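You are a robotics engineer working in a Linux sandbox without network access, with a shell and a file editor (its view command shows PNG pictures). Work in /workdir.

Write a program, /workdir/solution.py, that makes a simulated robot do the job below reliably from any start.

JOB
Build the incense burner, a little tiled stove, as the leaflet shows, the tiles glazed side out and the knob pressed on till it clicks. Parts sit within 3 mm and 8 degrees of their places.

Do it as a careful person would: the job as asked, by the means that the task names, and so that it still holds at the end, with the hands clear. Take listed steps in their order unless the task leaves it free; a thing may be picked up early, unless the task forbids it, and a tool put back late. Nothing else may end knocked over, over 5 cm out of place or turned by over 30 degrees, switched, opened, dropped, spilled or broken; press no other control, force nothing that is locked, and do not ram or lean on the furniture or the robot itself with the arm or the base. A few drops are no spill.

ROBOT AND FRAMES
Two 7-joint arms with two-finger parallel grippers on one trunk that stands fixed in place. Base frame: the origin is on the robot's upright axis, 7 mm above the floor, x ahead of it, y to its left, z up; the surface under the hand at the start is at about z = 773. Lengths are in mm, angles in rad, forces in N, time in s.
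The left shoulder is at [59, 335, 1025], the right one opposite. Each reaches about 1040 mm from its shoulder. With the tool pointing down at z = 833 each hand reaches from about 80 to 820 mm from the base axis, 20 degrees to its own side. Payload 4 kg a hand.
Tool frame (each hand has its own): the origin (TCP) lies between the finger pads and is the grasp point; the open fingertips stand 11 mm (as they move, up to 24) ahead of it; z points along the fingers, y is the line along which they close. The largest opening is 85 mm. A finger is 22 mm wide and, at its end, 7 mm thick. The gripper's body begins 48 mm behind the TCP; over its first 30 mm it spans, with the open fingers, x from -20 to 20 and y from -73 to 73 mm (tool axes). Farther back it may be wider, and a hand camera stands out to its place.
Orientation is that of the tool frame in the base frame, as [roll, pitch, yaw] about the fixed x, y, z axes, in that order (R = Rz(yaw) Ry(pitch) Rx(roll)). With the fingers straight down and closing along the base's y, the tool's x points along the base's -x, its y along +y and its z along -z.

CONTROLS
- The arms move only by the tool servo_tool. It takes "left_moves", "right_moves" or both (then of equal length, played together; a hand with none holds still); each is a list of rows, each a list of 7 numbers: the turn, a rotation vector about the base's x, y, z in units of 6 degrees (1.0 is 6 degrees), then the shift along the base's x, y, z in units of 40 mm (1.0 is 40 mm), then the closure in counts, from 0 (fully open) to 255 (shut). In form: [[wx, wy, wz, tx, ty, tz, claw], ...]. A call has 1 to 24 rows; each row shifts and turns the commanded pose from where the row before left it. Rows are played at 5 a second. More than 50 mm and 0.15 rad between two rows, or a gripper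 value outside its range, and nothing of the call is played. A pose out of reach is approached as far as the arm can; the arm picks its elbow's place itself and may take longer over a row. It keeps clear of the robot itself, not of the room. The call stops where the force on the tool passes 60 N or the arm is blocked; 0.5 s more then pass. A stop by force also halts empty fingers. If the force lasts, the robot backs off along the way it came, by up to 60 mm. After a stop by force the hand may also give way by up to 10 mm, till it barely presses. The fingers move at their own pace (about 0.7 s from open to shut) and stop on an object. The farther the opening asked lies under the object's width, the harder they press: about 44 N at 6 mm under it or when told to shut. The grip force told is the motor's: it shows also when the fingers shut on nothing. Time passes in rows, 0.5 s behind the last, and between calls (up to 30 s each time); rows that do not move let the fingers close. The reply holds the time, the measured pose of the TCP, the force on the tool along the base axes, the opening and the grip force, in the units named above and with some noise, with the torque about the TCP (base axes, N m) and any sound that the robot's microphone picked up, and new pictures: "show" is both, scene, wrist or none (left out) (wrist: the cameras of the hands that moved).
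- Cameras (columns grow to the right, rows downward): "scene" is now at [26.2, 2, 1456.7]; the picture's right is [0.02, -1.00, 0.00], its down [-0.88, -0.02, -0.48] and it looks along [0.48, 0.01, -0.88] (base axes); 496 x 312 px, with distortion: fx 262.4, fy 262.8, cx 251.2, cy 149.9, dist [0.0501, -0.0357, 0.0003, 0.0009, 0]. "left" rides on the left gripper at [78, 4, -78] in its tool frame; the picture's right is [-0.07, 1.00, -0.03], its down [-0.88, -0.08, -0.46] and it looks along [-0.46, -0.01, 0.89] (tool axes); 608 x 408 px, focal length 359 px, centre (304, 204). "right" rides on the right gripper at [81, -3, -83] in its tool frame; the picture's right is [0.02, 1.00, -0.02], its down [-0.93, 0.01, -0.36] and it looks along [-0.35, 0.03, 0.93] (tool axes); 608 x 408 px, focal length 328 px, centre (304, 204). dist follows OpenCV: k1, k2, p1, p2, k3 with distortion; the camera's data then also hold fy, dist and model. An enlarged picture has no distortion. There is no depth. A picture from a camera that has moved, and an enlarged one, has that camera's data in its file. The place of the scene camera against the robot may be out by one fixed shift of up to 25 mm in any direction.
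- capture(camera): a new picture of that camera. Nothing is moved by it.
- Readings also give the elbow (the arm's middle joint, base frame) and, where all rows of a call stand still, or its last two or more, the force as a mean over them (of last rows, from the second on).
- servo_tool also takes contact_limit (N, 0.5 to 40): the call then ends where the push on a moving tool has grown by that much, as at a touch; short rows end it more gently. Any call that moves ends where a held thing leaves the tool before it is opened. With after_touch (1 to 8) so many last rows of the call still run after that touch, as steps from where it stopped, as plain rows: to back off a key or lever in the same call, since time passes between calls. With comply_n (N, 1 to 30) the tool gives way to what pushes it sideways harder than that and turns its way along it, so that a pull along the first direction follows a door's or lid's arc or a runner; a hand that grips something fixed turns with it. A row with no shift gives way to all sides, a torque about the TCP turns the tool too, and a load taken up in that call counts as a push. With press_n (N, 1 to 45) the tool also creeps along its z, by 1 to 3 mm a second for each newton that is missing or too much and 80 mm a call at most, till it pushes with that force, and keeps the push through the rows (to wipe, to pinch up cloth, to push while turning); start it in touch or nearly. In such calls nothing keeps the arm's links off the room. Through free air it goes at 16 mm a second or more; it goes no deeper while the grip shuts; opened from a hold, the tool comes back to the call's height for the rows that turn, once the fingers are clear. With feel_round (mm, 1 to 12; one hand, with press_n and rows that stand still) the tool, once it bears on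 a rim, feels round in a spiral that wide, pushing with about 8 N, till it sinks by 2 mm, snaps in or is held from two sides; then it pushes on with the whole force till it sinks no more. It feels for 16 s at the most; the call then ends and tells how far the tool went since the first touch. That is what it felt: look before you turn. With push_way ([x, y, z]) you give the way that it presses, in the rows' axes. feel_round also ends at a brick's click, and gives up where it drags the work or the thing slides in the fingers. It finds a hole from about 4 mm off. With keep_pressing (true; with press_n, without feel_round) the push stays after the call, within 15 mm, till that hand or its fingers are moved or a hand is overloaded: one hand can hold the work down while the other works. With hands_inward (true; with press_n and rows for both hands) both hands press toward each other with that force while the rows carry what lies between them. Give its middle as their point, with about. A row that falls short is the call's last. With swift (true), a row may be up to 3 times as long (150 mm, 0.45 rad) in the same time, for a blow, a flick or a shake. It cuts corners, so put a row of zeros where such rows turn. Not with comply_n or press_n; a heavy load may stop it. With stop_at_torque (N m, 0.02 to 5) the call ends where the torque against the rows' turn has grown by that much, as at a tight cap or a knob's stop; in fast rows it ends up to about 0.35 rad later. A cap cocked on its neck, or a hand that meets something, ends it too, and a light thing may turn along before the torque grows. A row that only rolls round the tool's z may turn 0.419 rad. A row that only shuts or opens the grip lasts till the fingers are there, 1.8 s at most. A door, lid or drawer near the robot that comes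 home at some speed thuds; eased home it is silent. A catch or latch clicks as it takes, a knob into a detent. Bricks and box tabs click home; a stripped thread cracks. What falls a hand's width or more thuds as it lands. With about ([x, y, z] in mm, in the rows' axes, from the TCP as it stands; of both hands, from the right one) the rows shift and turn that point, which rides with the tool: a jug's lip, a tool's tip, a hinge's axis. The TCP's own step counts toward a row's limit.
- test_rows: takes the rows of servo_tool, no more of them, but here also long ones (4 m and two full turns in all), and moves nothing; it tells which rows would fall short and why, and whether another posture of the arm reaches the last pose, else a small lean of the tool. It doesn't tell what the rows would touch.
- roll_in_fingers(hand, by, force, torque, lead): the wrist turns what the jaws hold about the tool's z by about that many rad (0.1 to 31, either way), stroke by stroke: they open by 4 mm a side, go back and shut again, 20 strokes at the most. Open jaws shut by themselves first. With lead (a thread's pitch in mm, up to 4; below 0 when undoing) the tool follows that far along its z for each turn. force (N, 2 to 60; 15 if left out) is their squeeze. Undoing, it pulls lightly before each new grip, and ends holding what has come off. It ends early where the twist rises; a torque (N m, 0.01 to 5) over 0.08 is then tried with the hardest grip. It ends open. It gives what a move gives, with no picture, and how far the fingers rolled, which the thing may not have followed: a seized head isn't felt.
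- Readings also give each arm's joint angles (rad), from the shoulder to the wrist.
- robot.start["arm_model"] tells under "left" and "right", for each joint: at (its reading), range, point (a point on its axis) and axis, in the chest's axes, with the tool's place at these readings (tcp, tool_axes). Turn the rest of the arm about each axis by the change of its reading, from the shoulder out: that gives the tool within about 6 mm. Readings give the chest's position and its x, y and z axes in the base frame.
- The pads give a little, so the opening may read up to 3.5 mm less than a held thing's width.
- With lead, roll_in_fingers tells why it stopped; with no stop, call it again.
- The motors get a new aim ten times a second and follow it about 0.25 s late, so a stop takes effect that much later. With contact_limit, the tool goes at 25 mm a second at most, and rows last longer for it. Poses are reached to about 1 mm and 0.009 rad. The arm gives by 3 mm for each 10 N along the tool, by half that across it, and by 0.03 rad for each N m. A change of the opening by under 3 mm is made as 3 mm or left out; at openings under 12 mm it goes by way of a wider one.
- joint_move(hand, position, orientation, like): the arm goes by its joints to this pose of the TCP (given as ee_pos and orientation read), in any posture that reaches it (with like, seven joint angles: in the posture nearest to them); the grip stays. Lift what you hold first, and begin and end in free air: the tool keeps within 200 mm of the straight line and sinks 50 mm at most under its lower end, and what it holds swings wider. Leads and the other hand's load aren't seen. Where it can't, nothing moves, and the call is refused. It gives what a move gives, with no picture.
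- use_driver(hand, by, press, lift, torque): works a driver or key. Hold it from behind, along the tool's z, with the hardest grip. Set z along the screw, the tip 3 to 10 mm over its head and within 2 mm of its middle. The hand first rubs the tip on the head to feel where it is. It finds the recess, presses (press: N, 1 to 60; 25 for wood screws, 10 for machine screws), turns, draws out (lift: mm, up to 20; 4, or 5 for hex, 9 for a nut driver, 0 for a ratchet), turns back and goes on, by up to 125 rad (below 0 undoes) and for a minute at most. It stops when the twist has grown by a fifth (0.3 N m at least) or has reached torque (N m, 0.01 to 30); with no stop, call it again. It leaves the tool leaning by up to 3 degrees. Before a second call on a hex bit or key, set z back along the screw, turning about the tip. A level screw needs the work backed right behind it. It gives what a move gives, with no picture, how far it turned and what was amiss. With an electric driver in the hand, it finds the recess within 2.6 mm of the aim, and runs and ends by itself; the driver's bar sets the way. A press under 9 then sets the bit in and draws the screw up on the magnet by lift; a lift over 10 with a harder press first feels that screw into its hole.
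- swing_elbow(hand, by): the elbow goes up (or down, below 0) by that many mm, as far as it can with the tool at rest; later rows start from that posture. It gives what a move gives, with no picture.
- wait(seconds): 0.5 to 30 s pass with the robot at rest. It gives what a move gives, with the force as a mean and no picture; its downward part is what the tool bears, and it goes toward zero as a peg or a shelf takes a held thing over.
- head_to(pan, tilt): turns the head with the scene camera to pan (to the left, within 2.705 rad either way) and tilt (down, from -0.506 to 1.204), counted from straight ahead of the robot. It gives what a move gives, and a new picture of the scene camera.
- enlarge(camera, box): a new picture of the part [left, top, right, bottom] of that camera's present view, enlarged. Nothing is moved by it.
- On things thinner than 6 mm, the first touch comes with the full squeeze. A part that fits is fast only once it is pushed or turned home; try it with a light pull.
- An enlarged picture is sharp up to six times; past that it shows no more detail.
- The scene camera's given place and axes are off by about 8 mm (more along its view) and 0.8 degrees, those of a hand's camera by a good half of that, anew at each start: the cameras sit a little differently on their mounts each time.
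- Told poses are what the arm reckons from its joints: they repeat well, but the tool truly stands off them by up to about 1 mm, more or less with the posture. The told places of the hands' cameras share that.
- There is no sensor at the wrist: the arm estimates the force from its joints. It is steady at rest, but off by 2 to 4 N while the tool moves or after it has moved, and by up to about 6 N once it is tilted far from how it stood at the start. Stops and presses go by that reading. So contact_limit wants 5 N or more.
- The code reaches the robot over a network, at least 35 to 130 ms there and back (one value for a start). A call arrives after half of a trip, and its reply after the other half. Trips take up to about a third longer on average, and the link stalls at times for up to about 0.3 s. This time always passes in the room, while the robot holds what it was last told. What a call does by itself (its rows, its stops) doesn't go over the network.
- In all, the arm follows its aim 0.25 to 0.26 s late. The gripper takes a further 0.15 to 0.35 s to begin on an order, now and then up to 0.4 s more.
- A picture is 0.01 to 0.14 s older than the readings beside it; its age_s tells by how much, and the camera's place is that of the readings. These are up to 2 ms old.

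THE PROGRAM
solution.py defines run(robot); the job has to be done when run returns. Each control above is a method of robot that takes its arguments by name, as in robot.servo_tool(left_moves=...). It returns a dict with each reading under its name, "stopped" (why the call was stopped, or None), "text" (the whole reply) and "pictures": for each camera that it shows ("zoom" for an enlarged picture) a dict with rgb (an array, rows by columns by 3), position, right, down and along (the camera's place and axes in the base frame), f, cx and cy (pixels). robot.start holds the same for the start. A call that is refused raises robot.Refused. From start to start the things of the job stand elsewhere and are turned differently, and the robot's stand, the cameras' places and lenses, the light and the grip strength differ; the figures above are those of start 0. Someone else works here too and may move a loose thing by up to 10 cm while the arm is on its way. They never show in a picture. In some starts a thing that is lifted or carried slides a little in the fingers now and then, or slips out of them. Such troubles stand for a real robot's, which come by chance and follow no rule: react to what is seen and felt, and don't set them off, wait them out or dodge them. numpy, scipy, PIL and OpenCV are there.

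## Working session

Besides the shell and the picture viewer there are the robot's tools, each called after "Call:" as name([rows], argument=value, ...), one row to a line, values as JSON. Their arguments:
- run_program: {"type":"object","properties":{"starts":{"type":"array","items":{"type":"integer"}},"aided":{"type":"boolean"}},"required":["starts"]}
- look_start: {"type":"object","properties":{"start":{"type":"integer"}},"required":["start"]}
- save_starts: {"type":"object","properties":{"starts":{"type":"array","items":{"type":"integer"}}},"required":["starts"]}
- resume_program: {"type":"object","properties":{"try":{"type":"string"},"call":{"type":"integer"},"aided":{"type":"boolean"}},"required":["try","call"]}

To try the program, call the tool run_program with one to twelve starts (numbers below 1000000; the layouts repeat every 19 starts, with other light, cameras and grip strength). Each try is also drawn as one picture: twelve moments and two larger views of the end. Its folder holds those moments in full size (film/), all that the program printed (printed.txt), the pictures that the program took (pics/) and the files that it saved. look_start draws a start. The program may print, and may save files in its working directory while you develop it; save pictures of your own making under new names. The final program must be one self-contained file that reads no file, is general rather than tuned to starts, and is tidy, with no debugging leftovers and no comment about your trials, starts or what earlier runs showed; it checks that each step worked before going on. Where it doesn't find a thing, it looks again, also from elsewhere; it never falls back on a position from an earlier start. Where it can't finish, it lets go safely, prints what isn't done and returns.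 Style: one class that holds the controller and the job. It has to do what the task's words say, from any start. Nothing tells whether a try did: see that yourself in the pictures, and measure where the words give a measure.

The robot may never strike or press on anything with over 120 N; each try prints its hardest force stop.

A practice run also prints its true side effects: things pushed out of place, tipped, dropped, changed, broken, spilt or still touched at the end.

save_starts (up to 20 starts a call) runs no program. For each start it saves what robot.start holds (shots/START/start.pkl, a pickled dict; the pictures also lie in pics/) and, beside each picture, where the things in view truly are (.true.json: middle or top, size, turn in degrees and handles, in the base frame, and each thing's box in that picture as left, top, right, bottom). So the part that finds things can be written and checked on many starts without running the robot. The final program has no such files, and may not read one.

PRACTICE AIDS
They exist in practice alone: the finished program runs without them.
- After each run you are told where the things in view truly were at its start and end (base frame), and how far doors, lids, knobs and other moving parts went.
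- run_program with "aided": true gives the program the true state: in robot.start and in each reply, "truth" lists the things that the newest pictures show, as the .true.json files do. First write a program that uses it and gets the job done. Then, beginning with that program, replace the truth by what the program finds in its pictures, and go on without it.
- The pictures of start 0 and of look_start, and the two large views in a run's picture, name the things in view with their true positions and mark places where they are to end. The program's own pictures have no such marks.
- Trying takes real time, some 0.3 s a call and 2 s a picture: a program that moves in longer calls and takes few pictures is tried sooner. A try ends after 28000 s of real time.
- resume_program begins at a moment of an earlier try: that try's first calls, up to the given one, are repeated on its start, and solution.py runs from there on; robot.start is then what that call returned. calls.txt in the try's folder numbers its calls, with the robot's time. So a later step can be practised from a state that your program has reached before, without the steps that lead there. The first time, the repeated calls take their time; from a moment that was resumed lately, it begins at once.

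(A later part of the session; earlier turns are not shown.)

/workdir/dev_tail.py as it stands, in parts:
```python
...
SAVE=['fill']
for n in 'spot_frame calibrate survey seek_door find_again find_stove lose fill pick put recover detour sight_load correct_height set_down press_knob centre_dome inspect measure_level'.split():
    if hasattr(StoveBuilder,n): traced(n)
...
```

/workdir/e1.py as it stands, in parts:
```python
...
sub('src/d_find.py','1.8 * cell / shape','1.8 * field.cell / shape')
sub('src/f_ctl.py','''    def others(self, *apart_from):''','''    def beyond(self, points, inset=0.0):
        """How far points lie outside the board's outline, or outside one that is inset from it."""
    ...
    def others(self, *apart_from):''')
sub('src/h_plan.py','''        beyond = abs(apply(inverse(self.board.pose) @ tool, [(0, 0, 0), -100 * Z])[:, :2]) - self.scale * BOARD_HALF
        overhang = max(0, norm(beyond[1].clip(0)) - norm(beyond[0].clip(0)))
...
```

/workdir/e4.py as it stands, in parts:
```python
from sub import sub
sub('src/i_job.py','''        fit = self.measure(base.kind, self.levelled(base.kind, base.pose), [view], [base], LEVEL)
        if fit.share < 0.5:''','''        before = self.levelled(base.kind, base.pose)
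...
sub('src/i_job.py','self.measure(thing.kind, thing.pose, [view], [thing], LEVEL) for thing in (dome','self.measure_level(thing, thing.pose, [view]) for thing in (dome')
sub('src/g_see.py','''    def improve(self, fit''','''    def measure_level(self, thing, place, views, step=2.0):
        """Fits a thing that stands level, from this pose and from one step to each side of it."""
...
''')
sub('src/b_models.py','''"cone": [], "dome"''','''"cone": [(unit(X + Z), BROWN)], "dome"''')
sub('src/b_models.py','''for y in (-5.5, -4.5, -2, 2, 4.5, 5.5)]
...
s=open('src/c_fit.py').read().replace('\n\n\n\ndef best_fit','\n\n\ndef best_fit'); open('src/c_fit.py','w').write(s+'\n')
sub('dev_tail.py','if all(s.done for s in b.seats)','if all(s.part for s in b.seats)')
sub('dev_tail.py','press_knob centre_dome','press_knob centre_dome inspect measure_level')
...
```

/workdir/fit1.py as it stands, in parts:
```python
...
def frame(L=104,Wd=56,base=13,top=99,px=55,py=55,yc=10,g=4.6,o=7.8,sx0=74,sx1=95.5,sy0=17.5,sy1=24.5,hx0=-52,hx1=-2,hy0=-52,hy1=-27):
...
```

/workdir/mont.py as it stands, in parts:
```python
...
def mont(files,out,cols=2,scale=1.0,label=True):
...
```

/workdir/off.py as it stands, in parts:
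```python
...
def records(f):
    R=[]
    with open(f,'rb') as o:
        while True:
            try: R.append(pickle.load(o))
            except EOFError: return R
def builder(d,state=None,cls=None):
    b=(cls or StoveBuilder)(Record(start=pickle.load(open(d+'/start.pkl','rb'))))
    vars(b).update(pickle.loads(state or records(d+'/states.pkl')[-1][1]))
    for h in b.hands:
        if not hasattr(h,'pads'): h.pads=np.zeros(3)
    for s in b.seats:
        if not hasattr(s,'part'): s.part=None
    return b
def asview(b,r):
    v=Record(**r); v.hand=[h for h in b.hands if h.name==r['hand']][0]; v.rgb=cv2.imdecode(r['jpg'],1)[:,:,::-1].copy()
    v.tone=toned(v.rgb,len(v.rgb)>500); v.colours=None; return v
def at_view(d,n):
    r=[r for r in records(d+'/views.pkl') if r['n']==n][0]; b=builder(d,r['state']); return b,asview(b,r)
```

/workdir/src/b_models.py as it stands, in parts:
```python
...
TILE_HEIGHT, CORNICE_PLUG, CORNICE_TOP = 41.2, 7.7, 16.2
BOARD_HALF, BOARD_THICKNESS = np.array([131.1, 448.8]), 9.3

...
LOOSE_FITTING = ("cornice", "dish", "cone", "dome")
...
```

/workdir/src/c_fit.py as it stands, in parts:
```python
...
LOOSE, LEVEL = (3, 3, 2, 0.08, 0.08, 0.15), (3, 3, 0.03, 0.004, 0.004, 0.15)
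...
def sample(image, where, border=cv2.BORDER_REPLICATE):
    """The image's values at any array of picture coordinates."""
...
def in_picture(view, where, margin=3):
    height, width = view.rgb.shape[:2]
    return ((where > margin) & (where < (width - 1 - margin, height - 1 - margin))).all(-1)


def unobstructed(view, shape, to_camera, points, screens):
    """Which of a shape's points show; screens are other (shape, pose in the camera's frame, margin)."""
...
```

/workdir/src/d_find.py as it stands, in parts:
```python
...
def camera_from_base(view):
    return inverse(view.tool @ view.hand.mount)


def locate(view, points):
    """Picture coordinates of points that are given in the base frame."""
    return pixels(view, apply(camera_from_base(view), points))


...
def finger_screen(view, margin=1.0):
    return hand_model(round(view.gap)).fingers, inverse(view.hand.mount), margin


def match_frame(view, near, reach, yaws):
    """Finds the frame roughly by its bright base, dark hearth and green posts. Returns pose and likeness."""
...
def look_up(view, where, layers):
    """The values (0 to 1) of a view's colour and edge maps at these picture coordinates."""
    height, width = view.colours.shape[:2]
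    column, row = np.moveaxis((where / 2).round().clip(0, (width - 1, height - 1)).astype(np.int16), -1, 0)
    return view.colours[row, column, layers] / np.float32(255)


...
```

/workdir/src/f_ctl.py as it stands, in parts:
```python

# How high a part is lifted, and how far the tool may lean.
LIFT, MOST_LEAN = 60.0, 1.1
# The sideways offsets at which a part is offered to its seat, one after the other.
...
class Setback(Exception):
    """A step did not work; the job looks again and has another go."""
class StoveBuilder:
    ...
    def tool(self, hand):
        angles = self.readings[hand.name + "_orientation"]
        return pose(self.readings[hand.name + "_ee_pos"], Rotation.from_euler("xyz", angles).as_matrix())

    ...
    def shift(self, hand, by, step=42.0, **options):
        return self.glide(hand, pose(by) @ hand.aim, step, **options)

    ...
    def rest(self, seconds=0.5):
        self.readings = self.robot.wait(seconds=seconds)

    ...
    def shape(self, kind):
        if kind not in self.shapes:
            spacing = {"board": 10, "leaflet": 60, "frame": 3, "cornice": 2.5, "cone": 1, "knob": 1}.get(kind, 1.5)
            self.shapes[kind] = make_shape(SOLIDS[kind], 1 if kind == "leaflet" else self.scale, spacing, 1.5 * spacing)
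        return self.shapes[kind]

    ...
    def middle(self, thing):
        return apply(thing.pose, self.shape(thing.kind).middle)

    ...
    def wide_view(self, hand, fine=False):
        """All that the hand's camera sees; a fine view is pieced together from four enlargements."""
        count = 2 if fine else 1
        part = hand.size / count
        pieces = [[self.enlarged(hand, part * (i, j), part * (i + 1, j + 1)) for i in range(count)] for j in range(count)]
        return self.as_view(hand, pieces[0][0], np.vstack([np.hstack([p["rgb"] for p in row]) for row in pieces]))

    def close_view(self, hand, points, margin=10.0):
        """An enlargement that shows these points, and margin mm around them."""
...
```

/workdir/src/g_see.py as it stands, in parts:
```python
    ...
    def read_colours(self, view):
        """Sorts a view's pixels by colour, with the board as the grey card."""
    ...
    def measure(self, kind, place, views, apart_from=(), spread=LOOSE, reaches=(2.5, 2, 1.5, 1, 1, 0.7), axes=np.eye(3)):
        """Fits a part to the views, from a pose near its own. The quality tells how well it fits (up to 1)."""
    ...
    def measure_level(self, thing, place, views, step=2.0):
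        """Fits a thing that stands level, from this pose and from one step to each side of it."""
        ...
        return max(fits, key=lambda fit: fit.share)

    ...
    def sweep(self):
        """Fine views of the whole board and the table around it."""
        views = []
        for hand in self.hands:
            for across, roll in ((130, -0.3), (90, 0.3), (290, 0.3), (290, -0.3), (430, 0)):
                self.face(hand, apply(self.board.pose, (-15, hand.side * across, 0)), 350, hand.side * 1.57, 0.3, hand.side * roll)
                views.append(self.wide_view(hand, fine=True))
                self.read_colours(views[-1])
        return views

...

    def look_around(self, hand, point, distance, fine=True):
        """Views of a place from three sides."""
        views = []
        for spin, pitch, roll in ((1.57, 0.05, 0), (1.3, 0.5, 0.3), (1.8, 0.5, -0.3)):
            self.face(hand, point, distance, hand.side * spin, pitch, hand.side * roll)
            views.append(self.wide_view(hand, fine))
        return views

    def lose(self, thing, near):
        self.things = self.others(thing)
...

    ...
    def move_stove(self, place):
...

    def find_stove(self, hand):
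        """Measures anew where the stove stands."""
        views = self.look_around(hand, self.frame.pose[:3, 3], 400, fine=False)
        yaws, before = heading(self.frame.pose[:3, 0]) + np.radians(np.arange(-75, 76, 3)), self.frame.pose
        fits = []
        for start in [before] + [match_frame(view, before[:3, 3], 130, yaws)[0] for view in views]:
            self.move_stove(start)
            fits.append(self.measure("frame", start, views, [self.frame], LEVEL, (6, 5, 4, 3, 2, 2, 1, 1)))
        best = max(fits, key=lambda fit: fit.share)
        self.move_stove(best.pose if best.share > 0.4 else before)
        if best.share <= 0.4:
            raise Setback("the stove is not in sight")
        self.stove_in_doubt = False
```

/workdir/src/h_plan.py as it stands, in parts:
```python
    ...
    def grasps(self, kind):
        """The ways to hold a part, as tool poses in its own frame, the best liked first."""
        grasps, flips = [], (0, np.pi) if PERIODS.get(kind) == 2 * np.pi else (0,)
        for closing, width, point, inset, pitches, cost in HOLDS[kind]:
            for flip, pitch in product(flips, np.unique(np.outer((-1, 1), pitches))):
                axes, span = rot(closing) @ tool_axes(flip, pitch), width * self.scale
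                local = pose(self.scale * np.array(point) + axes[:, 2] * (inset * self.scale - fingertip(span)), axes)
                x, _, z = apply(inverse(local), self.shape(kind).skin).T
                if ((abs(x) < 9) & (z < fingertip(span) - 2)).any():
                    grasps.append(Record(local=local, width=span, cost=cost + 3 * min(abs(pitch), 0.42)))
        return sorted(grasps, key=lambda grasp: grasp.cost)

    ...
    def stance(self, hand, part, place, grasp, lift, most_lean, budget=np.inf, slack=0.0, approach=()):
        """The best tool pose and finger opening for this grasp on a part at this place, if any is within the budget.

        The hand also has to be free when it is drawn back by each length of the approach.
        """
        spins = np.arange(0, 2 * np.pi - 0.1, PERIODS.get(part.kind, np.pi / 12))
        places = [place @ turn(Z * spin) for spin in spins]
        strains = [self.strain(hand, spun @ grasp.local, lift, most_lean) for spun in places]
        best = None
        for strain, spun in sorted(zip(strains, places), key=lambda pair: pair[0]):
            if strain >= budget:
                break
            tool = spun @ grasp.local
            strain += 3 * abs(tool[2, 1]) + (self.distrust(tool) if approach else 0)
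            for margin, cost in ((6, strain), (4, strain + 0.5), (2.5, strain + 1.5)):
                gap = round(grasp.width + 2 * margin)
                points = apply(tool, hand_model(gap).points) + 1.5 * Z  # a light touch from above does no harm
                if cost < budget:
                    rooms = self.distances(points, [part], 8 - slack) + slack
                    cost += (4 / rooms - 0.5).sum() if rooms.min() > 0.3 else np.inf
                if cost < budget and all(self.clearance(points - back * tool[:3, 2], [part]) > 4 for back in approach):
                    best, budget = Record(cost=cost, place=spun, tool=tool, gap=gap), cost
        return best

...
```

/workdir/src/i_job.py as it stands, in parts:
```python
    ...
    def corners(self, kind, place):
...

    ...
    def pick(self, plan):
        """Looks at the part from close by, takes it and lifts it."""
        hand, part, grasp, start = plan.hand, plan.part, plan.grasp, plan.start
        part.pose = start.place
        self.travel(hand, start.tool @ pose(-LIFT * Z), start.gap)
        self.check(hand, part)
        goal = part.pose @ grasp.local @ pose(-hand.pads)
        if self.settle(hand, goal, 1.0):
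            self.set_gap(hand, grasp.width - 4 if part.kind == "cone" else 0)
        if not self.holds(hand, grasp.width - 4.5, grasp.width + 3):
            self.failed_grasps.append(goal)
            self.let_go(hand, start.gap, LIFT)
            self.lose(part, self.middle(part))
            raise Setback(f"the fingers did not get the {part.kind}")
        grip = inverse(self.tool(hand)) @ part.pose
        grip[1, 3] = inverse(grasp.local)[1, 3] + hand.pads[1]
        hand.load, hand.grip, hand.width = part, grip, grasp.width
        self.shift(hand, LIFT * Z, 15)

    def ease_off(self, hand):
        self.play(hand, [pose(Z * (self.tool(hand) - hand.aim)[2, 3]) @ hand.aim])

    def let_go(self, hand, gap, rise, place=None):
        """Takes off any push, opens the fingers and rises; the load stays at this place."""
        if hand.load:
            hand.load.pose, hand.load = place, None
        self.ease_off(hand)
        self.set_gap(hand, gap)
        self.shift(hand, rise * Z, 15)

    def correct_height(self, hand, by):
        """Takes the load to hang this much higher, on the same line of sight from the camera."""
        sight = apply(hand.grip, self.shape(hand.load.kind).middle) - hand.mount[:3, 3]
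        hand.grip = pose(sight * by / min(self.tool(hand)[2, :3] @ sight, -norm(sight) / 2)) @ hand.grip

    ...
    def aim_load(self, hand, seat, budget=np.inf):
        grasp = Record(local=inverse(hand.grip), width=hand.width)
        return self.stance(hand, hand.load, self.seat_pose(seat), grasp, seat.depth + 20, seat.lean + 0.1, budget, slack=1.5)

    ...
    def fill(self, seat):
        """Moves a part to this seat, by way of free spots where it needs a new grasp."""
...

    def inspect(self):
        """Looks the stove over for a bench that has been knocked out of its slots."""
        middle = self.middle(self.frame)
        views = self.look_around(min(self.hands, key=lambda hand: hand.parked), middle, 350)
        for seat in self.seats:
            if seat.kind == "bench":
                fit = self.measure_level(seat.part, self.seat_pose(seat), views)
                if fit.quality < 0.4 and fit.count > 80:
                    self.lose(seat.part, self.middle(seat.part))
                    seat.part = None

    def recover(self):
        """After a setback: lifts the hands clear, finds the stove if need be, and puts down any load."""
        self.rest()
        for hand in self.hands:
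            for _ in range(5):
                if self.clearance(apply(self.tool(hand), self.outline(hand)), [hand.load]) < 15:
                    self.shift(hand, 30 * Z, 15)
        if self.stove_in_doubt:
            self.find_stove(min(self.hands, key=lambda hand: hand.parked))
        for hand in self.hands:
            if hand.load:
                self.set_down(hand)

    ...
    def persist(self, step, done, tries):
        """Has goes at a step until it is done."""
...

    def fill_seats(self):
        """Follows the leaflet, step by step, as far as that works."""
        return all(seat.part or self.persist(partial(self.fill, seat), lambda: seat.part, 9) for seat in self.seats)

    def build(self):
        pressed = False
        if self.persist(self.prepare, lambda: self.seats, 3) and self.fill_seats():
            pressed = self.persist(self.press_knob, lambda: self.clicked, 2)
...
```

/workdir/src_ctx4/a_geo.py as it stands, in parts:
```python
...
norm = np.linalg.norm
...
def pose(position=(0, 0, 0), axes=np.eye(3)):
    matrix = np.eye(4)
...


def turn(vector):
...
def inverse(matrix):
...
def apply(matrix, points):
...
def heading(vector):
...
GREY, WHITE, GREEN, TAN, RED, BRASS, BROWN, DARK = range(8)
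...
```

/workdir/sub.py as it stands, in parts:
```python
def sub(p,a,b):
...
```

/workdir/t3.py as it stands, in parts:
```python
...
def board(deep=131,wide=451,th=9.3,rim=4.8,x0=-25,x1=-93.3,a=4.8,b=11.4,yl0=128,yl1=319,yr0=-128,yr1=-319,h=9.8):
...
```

View /workdir/tmp/a.png

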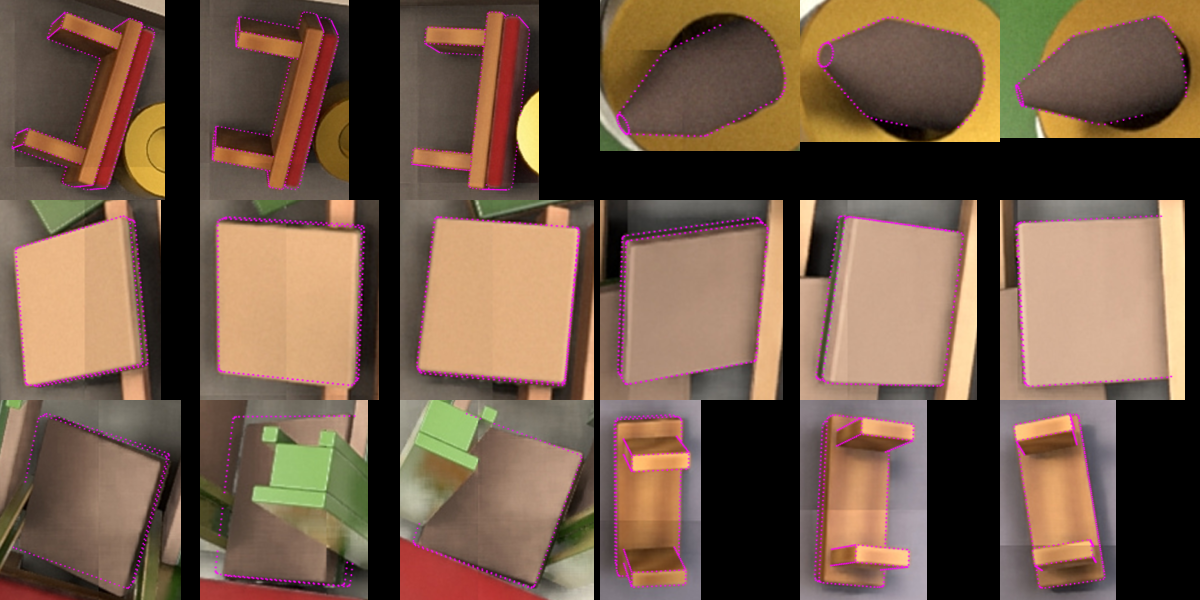

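```bash
cd /workdir && cat > e5.py <<'E'
from sub import sub
s=open('src/g_see.py').read(); i=s.index('    def find_stove(self, hand):')
s=s[:i]+'''    def find_stove(self, views):
        """Measures anew where the stove stands."""
        before = self.frame.pose
        best = self.measure_level(self.frame, before, views)
        for view in views:
            if best.share < 0.6:
                start, _ = match_frame(view, before[:3, 3], 130, heading(before[:3, 0]) + np.radians(np.arange(-75, 76, 3)))
                self.move_stove(start)
                fit = self.measure("frame", start, views, [self.frame], LEVEL, (6, 5, 4, 3, 2, 2, 1, 1))
                best = max(best, fit, key=lambda fit: fit.share)
        self.move_stove(best.pose if best.share > 0.4 else before)
        if best.share <= 0.4:
            raise Setback("the stove is not in sight")

    def inspect(self):
        """Looks the stove over; a bench or a loose top part that has left its seat is missing again."""
        views = self.look_around(min(self.hands, key=lambda hand: hand.parked), self.middle(self.frame), 370)
        self.find_stove(views)
        filled = [seat for seat in self.seats if seat.part]
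        for seat in filled:
            if seat.kind == "bench" or seat is filled[-1] and seat.kind in LOOSE_FITTING:
                fit = self.measure_level(seat.part, seat.part.pose, views)
                if fit.quality < 0.4 and fit.count > 80:
                    self.lose(seat.part, self.middle(seat.part))
                    seat.part = None
        self.stove_in_doubt = False

'''
open('src/g_see.py','w').write(s)
sub('src/g_see.py','def look_around(self, hand, point, distance, fine=True):','def look_around(self, hand, point, distance):')
sub('src/g_see.py','self.wide_view(hand, fine))','self.wide_view(hand, fine=True))')
s=open('src/i_job.py').read(); i=s.index('    def inspect(self):'); j=s.index('    def recover(self):')
open('src/i_job.py','w').write(s[:i]+s[j:])
sub('src/i_job.py','self.find_stove(min(self.hands, key=lambda hand: hand.parked))','self.inspect()')
sub('src/i_job.py','finds the stove if need be','inspects the stove if need be')
sub('src/i_job.py','''    def fill_seats(self):
        """Follows the leaflet, step by step, as far as that works."""
        return all(seat.part or self.persist(partial(self.fill, seat), lambda: seat.part, 9) for seat in self.seats)
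''','''    def fill_seats(self):
        """Follows the leaflet, step by step, as far as that works."""
        def next_step():
            self.fill(next(seat for seat in self.seats if not seat.part))

        return all(seat.part or self.persist(next_step, lambda: seat.part, 9) for seat in self.seats)
''')
E
python e5.py; cat > t47.py <<'E'
from off import *
np.set_printoptions(precision=2,suppress=True,linewidth=200)
for d in sorted(glob.glob('runs/01[78]_start*')):
    R=records(d+'/views.pkl')[-6:]
    if any(r['tag'] for r in R): continue
    for Q in (R[:3],R[3:]):
        b=builder(d,Q[0]['state']); V=[asview(b,r) for r in Q]; P=b.frame.pose
        o='frame %.2f'%b.measure_level(b.frame,P,V).share; b.find_stove(V)
        for t in b.things:
            if t.kind in('bench','dome','cornice','knob'):
                f=b.measure_level(t,t.pose,V); o+=' %s %.2f/%d'%(t.kind,f.quality,f.count)
        b.move_stove(pose([30,50,0])@P@turn(Z*.2))
        try: b.find_stove(V); o+=' refound %.1f'%norm((b.frame.pose-P)[:3,3])
        except Setback: o+=' NOT refound'
        print(d[5:],o)
E
python t47.py; cat src/a_geo.py
```

```text
017_start41 frame 0.77 cornice 0.68/531 bench 0.66/254 knob 0.48/351 bench 0.67/269 dome 0.83/485 refound 1.0
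017_start41 frame 0.84 cornice 0.73/514 bench 0.58/270 knob 0.47/358 bench 0.73/319 dome 0.84/486 refound 0.7
017_start65 frame 0.70 dome 0.84/426 bench 0.54/322 bench 0.61/277 cornice 0.72/501 knob 0.46/346 refound 0.7
017_start65 frame 0.65 dome 0.73/438 bench 0.55/322 bench 0.54/280 cornice 0.62/498 knob 0.54/333 refound 0.2
018_start39 frame 0.70 cornice 0.69/523 bench 0.73/337 bench 0.73/184 dome 0.82/486 knob 0.40/362 refound 0.6
018_start39 frame 0.84 cornice 0.80/511 bench 0.69/328 bench 0.66/275 dome 0.78/477 knob 0.50/355 refound 3.0
018_start43 frame 0.78 bench 0.85/232 bench 0.00/335 knob 0.47/351 cornice 0.67/506 dome 0.81/412 refound 1.2
018_start43 frame 0.75 bench 0.70/377 bench 0.01/168 knob 0.49/346 cornice 0.74/496 dome 0.81/432 refound 1.1
018_start57 frame 0.88 cornice 0.68/514 dome 0.82/488 bench 0.68/317 bench 0.60/265 knob 0.45/338 refound 0.6
018_start57 frame 0.66 cornice 0.72/521 dome 0.68/475 bench 0.44/264 bench 0.58/338 knob 0.57/352 refound 0.2
"""Builds the tiled incense burner with two arms, guided by the two hand cameras.

Every part has a small solid model. Colour finds the parts, fitting the models' edges to the
pictures measures them, and each part is lined up with its seat while both are in view.
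Lengths are in mm, angles in rad, and poses are 4 x 4 matrices.
"""
from functools import cache, partial
from itertools import islice, product
from types import SimpleNamespace as Record

import cv2
import numpy as np
from scipy.ndimage import maximum_filter
from scipy.optimize import least_squares
from scipy.spatial import ConvexHull
from scipy.spatial.transform import Rotation

# ---------------------------------------------------------------- poses

X, Y, Z = np.eye(3)
norm = np.linalg.norm


def unit(v):
    return v / np.maximum(norm(v, axis=-1, keepdims=True), 1e-9)


def wrap(angle, period=2 * np.pi):
    return (angle + period / 2) % period - period / 2


def rot(vector):
    return cv2.Rodrigues(np.array(vector, float))[0]


def rotvec(matrix):
    return Rotation.from_matrix(matrix[:3, :3]).as_rotvec()


def pose(position=(0, 0, 0), axes=np.eye(3)):
    matrix = np.eye(4)
    matrix[:3, :3], matrix[:3, 3] = axes, position
    return matrix


def turn(vector):
    return pose(axes=rot(vector))


def inverse(matrix):
    return np.linalg.inv(matrix)


def apply(matrix, points):
    return np.asarray(points, float) @ matrix[:3, :3].T + matrix[:3, 3]


def heading(vector):
    return np.arctan2(vector[1], vector[0])


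def nudged(matrix, change):
    """The pose shifted by change[:3] and turned about its own origin by change[3:6]."""
    return pose(matrix[:3, 3] + change[:3], rot(change[3:6]) @ matrix[:3, :3])


def shortest_turn(start, end):
    """The least rotation that takes one direction to another."""
    axis = np.cross(start, end)
    angle = np.arctan2(norm(axis), np.dot(start, end))
    if norm(axis) < 1e-6:
        axis = np.cross(start, X if abs(start[0]) < 0.7 else Y)
    return rot(unit(axis) * angle)


# ---------------------------------------------------------------- solid models

GREY, WHITE, GREEN, TAN, RED, BRASS, BROWN, DARK = range(8)


def box(xs, ys, zs, colour):
    return np.array(list(product(xs, ys, zs)), float), colour


def rounded(xs, ys, zs, radius, colour):
    """A box with rounded edges."""
    corners = box(xs, ys, zs, colour)[0]
    eighth = unit(np.array(list(product((0, 1), repeat=3))[1:], float)) - 1
    return (corners[:, None] + radius * np.sign(corners - corners.mean(0))[:, None] * eighth).reshape(-1, 3), colour


def lathe(profile, colour, sides=32):
    """A convex solid of revolution about z, from (radius, height) pairs."""
    angles = np.arange(sides) * 2 * np.pi / sides
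    return np.array([(r * np.cos(a), r * np.sin(a), z) for r, z in profile for a in angles]), colour


def depths(shape, points):
    """How far each point lies outside each solid of the shape (below 0 inside)."""
    return np.maximum.reduceat(points @ shape.planes[:, :3].T + shape.planes[:, 3], shape.first, axis=1)


def hull_edges(corners, hull, spacing):
    """Points along a convex solid's edges, with their directions and the two faces' normals."""
    rows = []
    for face, neighbours in enumerate(hull.neighbors):
        for opposite, other in enumerate(neighbours):
            one, two = hull.equations[face, :3], hull.equations[other, :3]
            if other > face and one @ two < 0.99999:
                a, b = corners[np.delete(hull.simplices[face], opposite)]
                count = max(1, round(norm(b - a) / spacing))
                points = a + np.outer((np.arange(count) + 0.5) / count, b - a)
                rows.append(np.c_[points, np.tile(np.r_[unit(b - a), one, two], (count, 1))])
    return np.vstack(rows)


def hull_skin(corners, hull, spacing):
    """Points spread evenly over a convex solid's surface, with their normals."""
    a, b, c = corners[hull.simplices].transpose(1, 0, 2)
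    area = np.cumsum(norm(np.cross(b - a, c - a), axis=1) / 2)
    index = np.arange(max(8, int(area[-1] / spacing ** 2))) + 0.5
    face = np.searchsorted(area, index / len(index) * area[-1])
    u, v = index * 0.7548777 % 1, index * 0.5698403 % 1
    u, v = np.where(u + v > 1, 1 - u, u)[:, None], np.where(u + v > 1, 1 - v, v)[:, None]
    return np.c_[a[face] + u * (b - a)[face] + v * (c - a)[face], hull.equations[face, :3]]


def make_shape(solids, scale=1.0, spacing=2.0, skin_spacing=3.0):
    """Joins convex solids into one model with sampled edges and surface."""
    corners = [points * scale for points, _ in solids]
    hulls = [ConvexHull(points) for points in corners]
    planes = [np.unique(hull.equations.round(5), axis=0) for hull in hulls]
    colours = np.array([colour for _, colour in solids])
    shape = Record(planes=np.vstack(planes), first=np.cumsum([0] + [len(p) for p in planes[:-1]]),
                   solids=corners, colours=colours, corners=np.vstack(corners))
    edges = [hull_edges(c, h, spacing) for c, h in zip(corners, hulls)]
    colour = np.repeat(colours, [len(e) for e in edges])
    point, along, one, two = np.hsplit(np.vstack(edges), 4)
    alike = colour[:, None] == colours
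    past_one = depths(shape, point + 0.06 * one - 0.02 * two) < 0
    past_two = depths(shape, point + 0.06 * two - 0.02 * one) < 0
    keep = ~((past_one | past_two) & alike).any(1) & ~(past_one.any(1) & past_two.any(1))
    shape.edge, shape.along, shape.one, shape.two = point[keep], along[keep], one[keep], two[keep]
    shape.edge_colour = colour[keep]
    shape.flatness = (shape.one * shape.two).sum(1)
    skins = [hull_skin(c, h, skin_spacing) for c, h in zip(corners, hulls)]
    point, normal = np.hsplit(np.vstack(skins), 2)
    keep = (depths(shape, point + 0.06 * normal) > 0).all(1)
    shape.skin, shape.normal = point[keep], normal[keep]
    shape.skin_colour = np.repeat(colours, [len(s) for s in skins])[keep]
    shape.low, shape.high = shape.corners.min(0), shape.corners.max(0)
    shape.middle = (shape.low + shape.high) / 2
    shape.radius = norm(shape.corners - shape.middle, axis=1).max()
    return shape


def hidden_by(shape, eye, points, margin=-0.05):
    """Which points the shape, grown by the margin, hides from the eye (all in the shape's frame)."""
    rays = points - eye
    hidden = np.zeros(len(points), bool)
    near = norm(np.cross(unit(rays), shape.middle - eye), axis=1) < shape.radius + 2 * abs(margin)
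    if near.any():
        outside = (shape.planes[:, :3] @ eye + shape.planes[:, 3] - margin).astype(np.float32)
        rate = (rays[near] @ shape.planes[:, :3].T + 1e-7).astype(np.float32)
        crossing = -outside / rate
        enter = np.maximum.reduceat(np.where(rate < 0, crossing, 0), shape.first, axis=1)
        leave = np.minimum.reduceat(np.where(rate > 0, crossing, 1), shape.first, axis=1)
        hidden[near] = (np.maximum(enter, 0) < np.minimum(leave, 1)).any(1)
    return hidden
```

```bash
cd /workdir && sed -i 's/if fit.quality < 0.4 and fit.count > 80:/if fit.quality < 0.3 and fit.count > 80:/' src/g_see.py; ls runs | awk -F_ '{a[$1]=a[$1]" "$2} END{for(k in a) print k,a[k]}' | sort | sed 's/start//g'; ls tmp | grep -i leaf; ls runs/001_start0 runs/001_start0/pics | head -40; grep -n "def mont" -A8 devlib.py
```

```text
002  1
003  0
004  0
005  0
006  0 1 2 3 4 5 6 7 8
007  0
008  8
009  0 1 2 3 4 5 6 7 8
010  3
011  0 1 2 3 4 5 6 7 8
012  0 4
013  0 1 2 3 4 5 6 7 8
015  20 21 24 25 26 27
016  19 22 23 45 46
017  38 41 42 64 65
018  39 40 43 44 57 61ls: cannot access 'runs/001_start0': No such file or directory
ls: cannot access 'runs/001_start0/pics': No such file or directory
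```

```bash
cd /workdir && cat > t48.py <<'E'
from off import *
ims=[]
for d in sorted(glob.glob('runs/01[578]_start*'))[:16]:
    R=records(d+'/views.pkl'); b=builder(d,records(d+'/states.pkl')[0][1])
    s=np.linspace(1,0,280)[:,None]; y=np.linspace(180,-240,400)[None]
    P=apply(b.board.pose,np.stack(np.broadcast_arrays(150+100*s,y,-9+270*s),-1))
    best=None
    for r in R[:21]:
        v=asview(b,r); w=locate(v,P); m=in_picture(v,w)
        if best is None or m.sum()>best[0]: best=m.sum(),sample(v.rgb,w)*m[...,None]
    im=np.ascontiguousarray(best[1][:,:,::-1]); cv2.putText(im,d[9:],(3,14),0,.5,(0,0,255)); ims.append(im)
mont(ims,'tmp/a.png',4)
E
python t48.py
```

```text
(no output)
```

View /workdir/tmp/a.png

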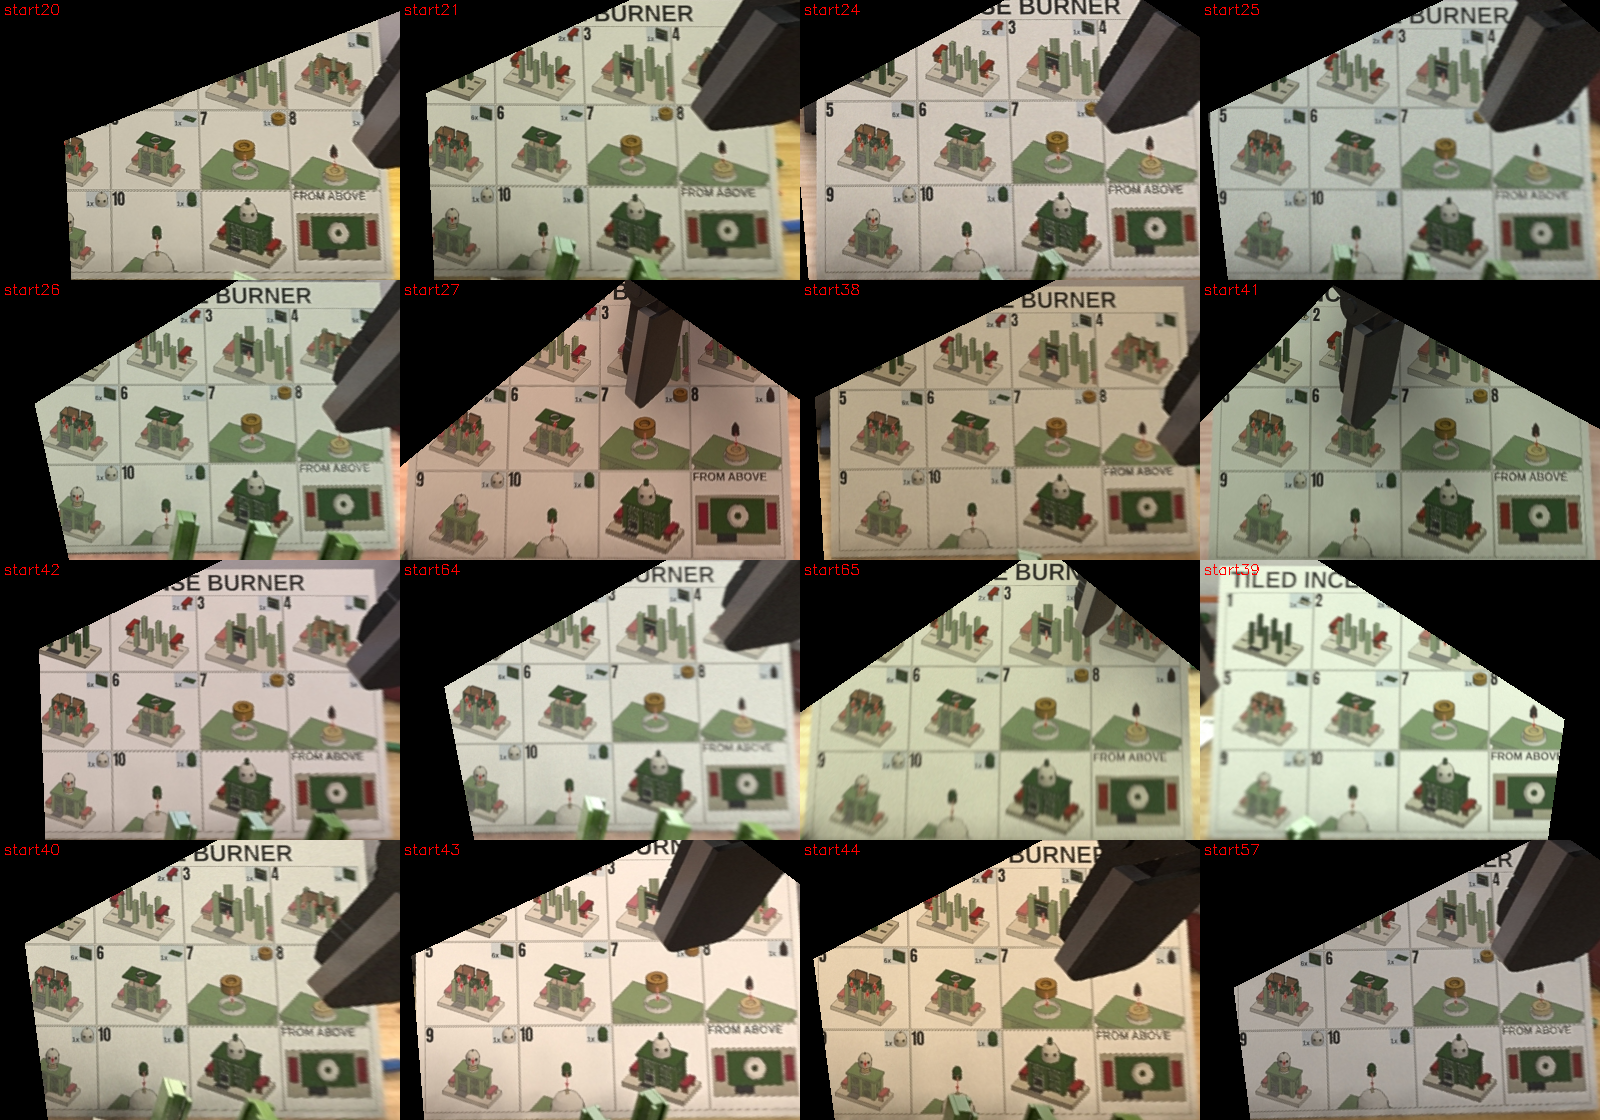

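```bash
cd /workdir && cat > t49.py <<'E'
from off import *
ims=[]
for d in ['runs/018_start40','runs/018_start44','runs/018_start57']:
    R=records(d+'/views.pkl')
    k=[r for r in R if r['tag']=='centre_dome'][0]['n']
    for r in R:
        b=builder(d,r['state']) if k-8<=r['n']<k else None
        if b and r['tag'] in('pick','put'):
            v=asview(b,r); dm=[t for t in b.things if t.kind=='dome']
            if dm and v.hand.load is None and norm(locate(v,b.middle(dm[0]))-(304,204))<40: ims.append(np.ascontiguousarray(v.rgb[:,100:508,::-1]))
b,v=at_view('runs/018_start44',26); ims.append(cv2.resize(v.rgb[250:620,840:1210,::-1],(408,408)))
b,v=at_view('runs/018_start40',102); ims.append(cv2.resize(v.rgb[0:300,140:440,::-1],(408,408)))
mont(ims,'tmp/a.png',4)
E
python t49.py
```

```text
(no output)
```

View /workdir/tmp/a.png

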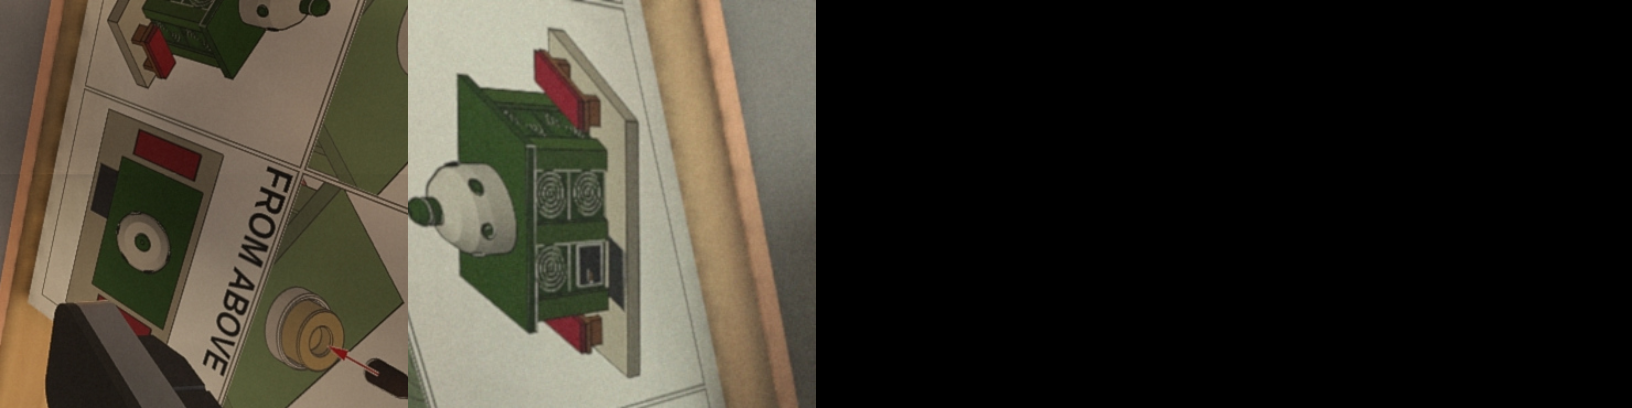

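```bash
cd /workdir && cat > t49.py <<'E'
from off import *
ims=[]
prof=[(27.5, 0), (27.4, 22), (25.7, 32), (21.4, 40), (15, 45.5)]
def unwrap(b,v,P):
    P=pose(P[:3,3]); z=np.arange(45,0,-.25)[:,None]; a=np.radians(np.arange(0,360,.5))[None]
    r=np.interp(z,[p[1] for p in prof],[p[0] for p in prof])
    L=b.scale*np.stack(np.broadcast_arrays(r*np.cos(a),r*np.sin(a),z),-1)
    vis=unobstructed(v,b.shape('dome'),camera_from_base(v)@P,(L*(1.01,1.01,1)).reshape(-1,3),[finger_screen(v)]).reshape(L.shape[:2])
    return np.ascontiguousarray((sample(v.rgb,locate(v,apply(P,L)))*vis[...,None])[:,:,::-1])
for d in ['runs/018_start40','runs/018_start44','runs/018_start57']:
    R=records(d+'/views.pkl'); got=0
    for r in R[::-1]:
        b=builder(d,r['state']); h=[h for h in b.hands if h.name==r['hand']][0]
        if r['tag']=='centre_dome' and not got:
            v=asview(b,r); ims.append(unwrap(b,v,[t for t in b.things if t.kind=='dome'][0].pose)); got=1
        if h.load and h.load.kind=='dome':
            v=asview(b,r); ims.append(unwrap(b,v,v.tool@h.grip)); break
for im in ims:
    for k in range(12): cv2.putText(im,str(30*k),(60*k,175),0,.4,(0,255,255))
mont(ims,'tmp/a.png',2)
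E
python t49.py
```

```text
(no output)
```

View /workdir/tmp/a.png

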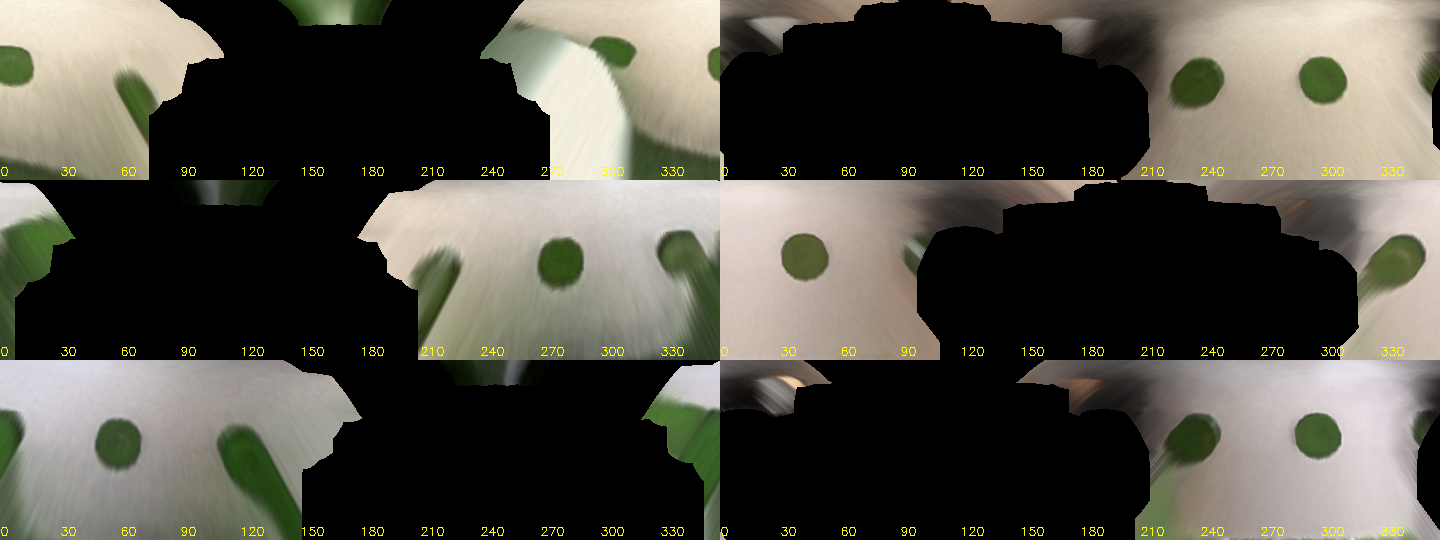

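```bash
cd /workdir && cat > t50.py <<'E'
from off import *
b,v=at_view('runs/018_start44',26); k=370/408
src=np.float32([(92,293),(123,156),(204,190),(166,333)])*k+np.float32((840,250))
dst=np.float32([(40,360),(578,360),(578,40),(40,40)])
im=cv2.warpPerspective(v.rgb[:,:,::-1],cv2.getPerspectiveTransform(src,dst),(620,400),flags=cv2.INTER_CUBIC)
cv2.imwrite('tmp/a.png',np.clip(im*2.2,0,255))
E
python t50.py
```

```text
[ WARN:0@0.310] global loadsave.cpp:1063 imwrite_ Unsupported depth image for selected encoder is fallbacked to CV_8U.
```

View /workdir/tmp/a.png

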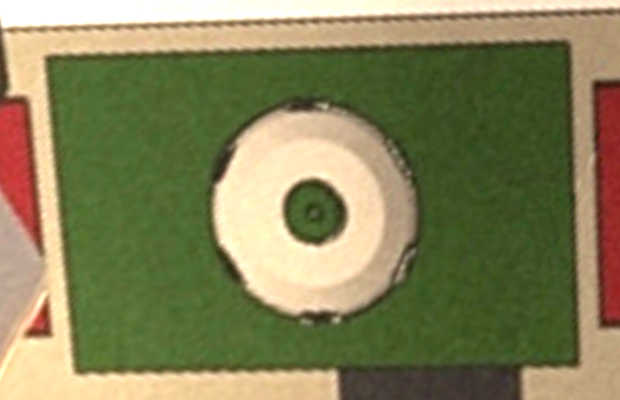

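```bash
cd /workdir && cat > e6.py <<'E'
from sub import sub
sub('src/b_models.py','''BOARD_HALF, BOARD_THICKNESS =''','''VENT_COUNT, VENT_RADIUS, VENT_HEIGHT = 6, 27.0, 25.0
BOARD_HALF, BOARD_THICKNESS =''')
sub('src/h_plan.py','PERIODS.get(part.kind, np.pi / 12))','PERIODS.get(part.kind, grasp.spin_step))')
sub('src/h_plan.py','''Record(local=local, width=span, cost=cost + 3 * min(abs(pitch), 0.42))''','''Record(local=local, width=span, spin_step=SPIN_STEP, cost=cost + 3 * min(abs(pitch), 0.42))''')
sub('src/f_ctl.py','''# How high a part is lifted, and how far the tool may lean.
LIFT, MOST_LEAN = 60.0, 1.1''','''# How high a part is lifted, how far the tool may lean, and the steps in which it is tried around a round part.
LIFT, MOST_LEAN, SPIN_STEP = 60.0, 1.1, np.pi / 12''')
sub('src/i_job.py','''        grasp = Record(local=inverse(hand.grip), width=hand.width)
''','''        spin_step = 2 * np.pi / VENT_COUNT if seat.name == "dome" else SPIN_STEP
        grasp = Record(local=inverse(hand.grip), width=hand.width, spin_step=spin_step)
''')
sub('src/i_job.py','''        self.shift(hand, LIFT * Z, 15)

    def ease_off''','''        self.shift(hand, LIFT * Z, 15)
        if part.kind == "dome":
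            hand.grip = grip @ turn(Z * self.vent_angle(hand))

    def vent_angle(self, hand):
        """How far the held dome is spun from the way the leaflet shows it, with one of its vents at the front."""
        self.rest()
        place = self.tool(hand) @ hand.grip
        view = self.close_view(hand, self.corners("dome", place))
        self.read_colours(view)
        angles = heading(inverse(camera_from_base(view) @ place)[:3, 3]) + np.linspace(-np.pi, np.pi, 61) / VENT_COUNT
        arc = VENT_RADIUS * (np.outer(np.cos(angles), X) + np.outer(np.sin(angles), Y))
        band = self.scale * np.array([arc + (VENT_HEIGHT + up) * Z for up in (-3, 0, 3)])
        green = look_up(view, locate(view, apply(place, band)), GREEN).sum(0)
        return np.angle(green @ np.exp(1j * VENT_COUNT * (angles - heading(-Y)))) / VENT_COUNT

    def ease_off''')
sub('dev_tail.py','centre_dome inspect','centre_dome vent_angle inspect')
E
python e6.py
cat src/*.py > /tmp/all.py; awk 'length>120' /tmp/all.py | wc -l; python -m pyflakes /tmp/all.py 2>&1 | head; python - <<'E'
import re,collections
s=open('/tmp/all.py').read()
c=collections.Counter(re.findall(r'\w+',s))
print([n for n in re.findall(r'def (\w+)',s) if c[n]<2],[n for n in set(re.findall(r'\b[A-Z_]{2,}\b',s)) if c[n]<2],[n for n in set(re.findall(r'(\w+)=',s)) if c[n]<2])
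E
grep -n '.\{121,\}' src/*.py
```

```text
29
python3.13: No module named pyflakes
['__init__', 'run'] ['BORDER_REPLICATE', 'TCP', 'INTER_LINEAR', 'MORPH_ELLIPSE'] ['default', 'loss', 'borderMode', 'orientation', 'push_way']
src/b_models.py:51:    "door": TILE + [box((-15.7, 15.7), (-4.2, -3.6), (5.5, 33.5), DARK), box((-13.5, -4.5), (-5.4, -4.2), (18, 21.5), BRASS)],
src/b_models.py:110:        point = rot(closing) @ (np.ptp(corners[:, 1]) / 2 * Y + corners.min(0) * Y + (9 * np.cos(closing[0]) + aside) * Z)
src/b_models.py:112:            holds.append((closing, np.ptp(corners[:, 1]), point, radius - spare, pitches, cost + extra + 0.04 * aside ** 2))
src/b_models.py:141:            seats.append((f"{row} {name} {kind}", kind, "frame", (x, STOVE_Y + y, z), quarters * np.pi / 2, POST_TOP - z))
src/b_models.py:176:BODY_SOLIDS = [(np.array([(x, s * y, z) for x in (-20, 20) for s in (-1, 1) for y, z in ((22, -48), (43, -82), (43, -98))],
src/d_find.py:61:    pairs = [[(side * (inner[0] + out), y, 0) for out in (-4, 4)] for y in np.linspace(-430, 430, 14) for side in (-1, 1)]
src/d_find.py:175:        for k, (points, marks) in enumerate([(shape.skin[skin], shape.skin_colour[skin]), (shape.edge[rim], ways - WAYS)]):
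src/f_ctl.py:23:            hand = Record(name=name, side=side, shoulder=shoulder, claw=0, load=None, grip=None, width=0.0, parked=False,
src/f_ctl.py:187:                        and clear([start] + up, min(needed, at_start)) and clear(corners[1:] + down, min(needed, at_goal))):
src/f_ctl.py:214:                                                  orientation=Rotation.from_matrix(place[:3, :3]).as_euler("xyz").tolist(),
src/f_ctl.py:239:        pieces = [[self.enlarged(hand, part * (i, j), part * (i + 1, j + 1)) for i in range(count)] for j in range(count)]
src/f_ctl.py:256:        changes = product((0, -0.4, 0.4, -0.9, 0.9), *[(0, -0.15, 0.15, -0.3, 0.3, -0.5, 0.5)] * 2, (0, -0.15, 0.2, 0.5))
src/g_see.py:29:    def measure(self, kind, place, views, apart_from=(), spread=LOOSE, reaches=(2.5, 2, 1.5, 1, 1, 0.7), axes=np.eye(3)):
src/g_see.py:51:        fits = (self.measure(thing.kind, pose(step * side) @ place, views, [thing], LEVEL) for side in (0 * Z, *SIDES[:4]))
src/g_see.py:61:        changes = [pose(pivot, rot(by)) @ pose(-pivot) for pivot, by in turns] + [pose(3.5 * side) for side in (0 * Z, *SIDES)]
src/g_see.py:93:            solids = [corners for corners, own in solids if corners[:, 2].max() > middle[2] + (2 if own == colour else 20)]
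src/g_see.py:95:            guesses += sightings(views, [open_sight(view, solids) for view in views], shape, (up, colour), period, field)
src/g_see.py:141:        beside = apply(self.frame.pose, self.scale * lattice(np.arange(-150, 151, 6), np.arange(-105, 106, 6), 1)).reshape(-1, 3)
src/g_see.py:185:                self.face(hand, apply(self.board.pose, (-15, hand.side * across, 0)), 350, hand.side * 1.57, 0.3, hand.side * roll)
src/g_see.py:201:            fits = self.search(kind, views, count, apply(self.board.pose, 30 * X), (200, 480 if kind == "tile" else 570))
src/g_see.py:290:                start, _ = match_frame(view, before[:3, 3], 130, heading(before[:3, 0]) + np.radians(np.arange(-75, 76, 3)))
src/h_plan.py:29:                    grasps.append(Record(local=local, width=span, spin_step=SPIN_STEP, cost=cost + 3 * min(abs(pitch), 0.42)))
src/h_plan.py:41:        return 2 * lean ** 2 + overhang / 25 + 2 * ramp(rooms.min(), 25, 0) + 2 * ramp(abs(last_joints).max(), 2.2, 2.85)
src/h_plan.py:45:        return sum(8 * np.exp(-(norm((tool - failed)[:3, 3]) / 5) ** 2 - (norm(np.cross(tool[:3, 1:3].T, failed[:3, 1:3].T)) / 0.4) ** 2)
src/h_plan.py:77:                if end := self.stance(hand, part, self.seat_pose(seat), grasp, seat.depth + 30, seat.lean, budget - seat.cost):
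src/h_plan.py:97:                if start := self.stance(hand, part, place, ending.grasp, LIFT, MOST_LEAN, budget - cost, approach=(LIFT / 2, LIFT)):
src/h_plan.py:114:        points = lattice(*(np.arange(-half, half, 28) for half in self.scale * BOARD_HALF - shape.radius - 15)).reshape(-1, 3)
src/h_plan.py:119:                    yield Record(name="free spot", base="board", local=local, depth=0.0, enough=12, lean=MOST_LEAN, cost=0.0)
src/i_job.py:108:        return self.stance(hand, hand.load, self.seat_pose(seat), grasp, seat.depth + 20, seat.lean + 0.1, budget, slack=1.5)
```

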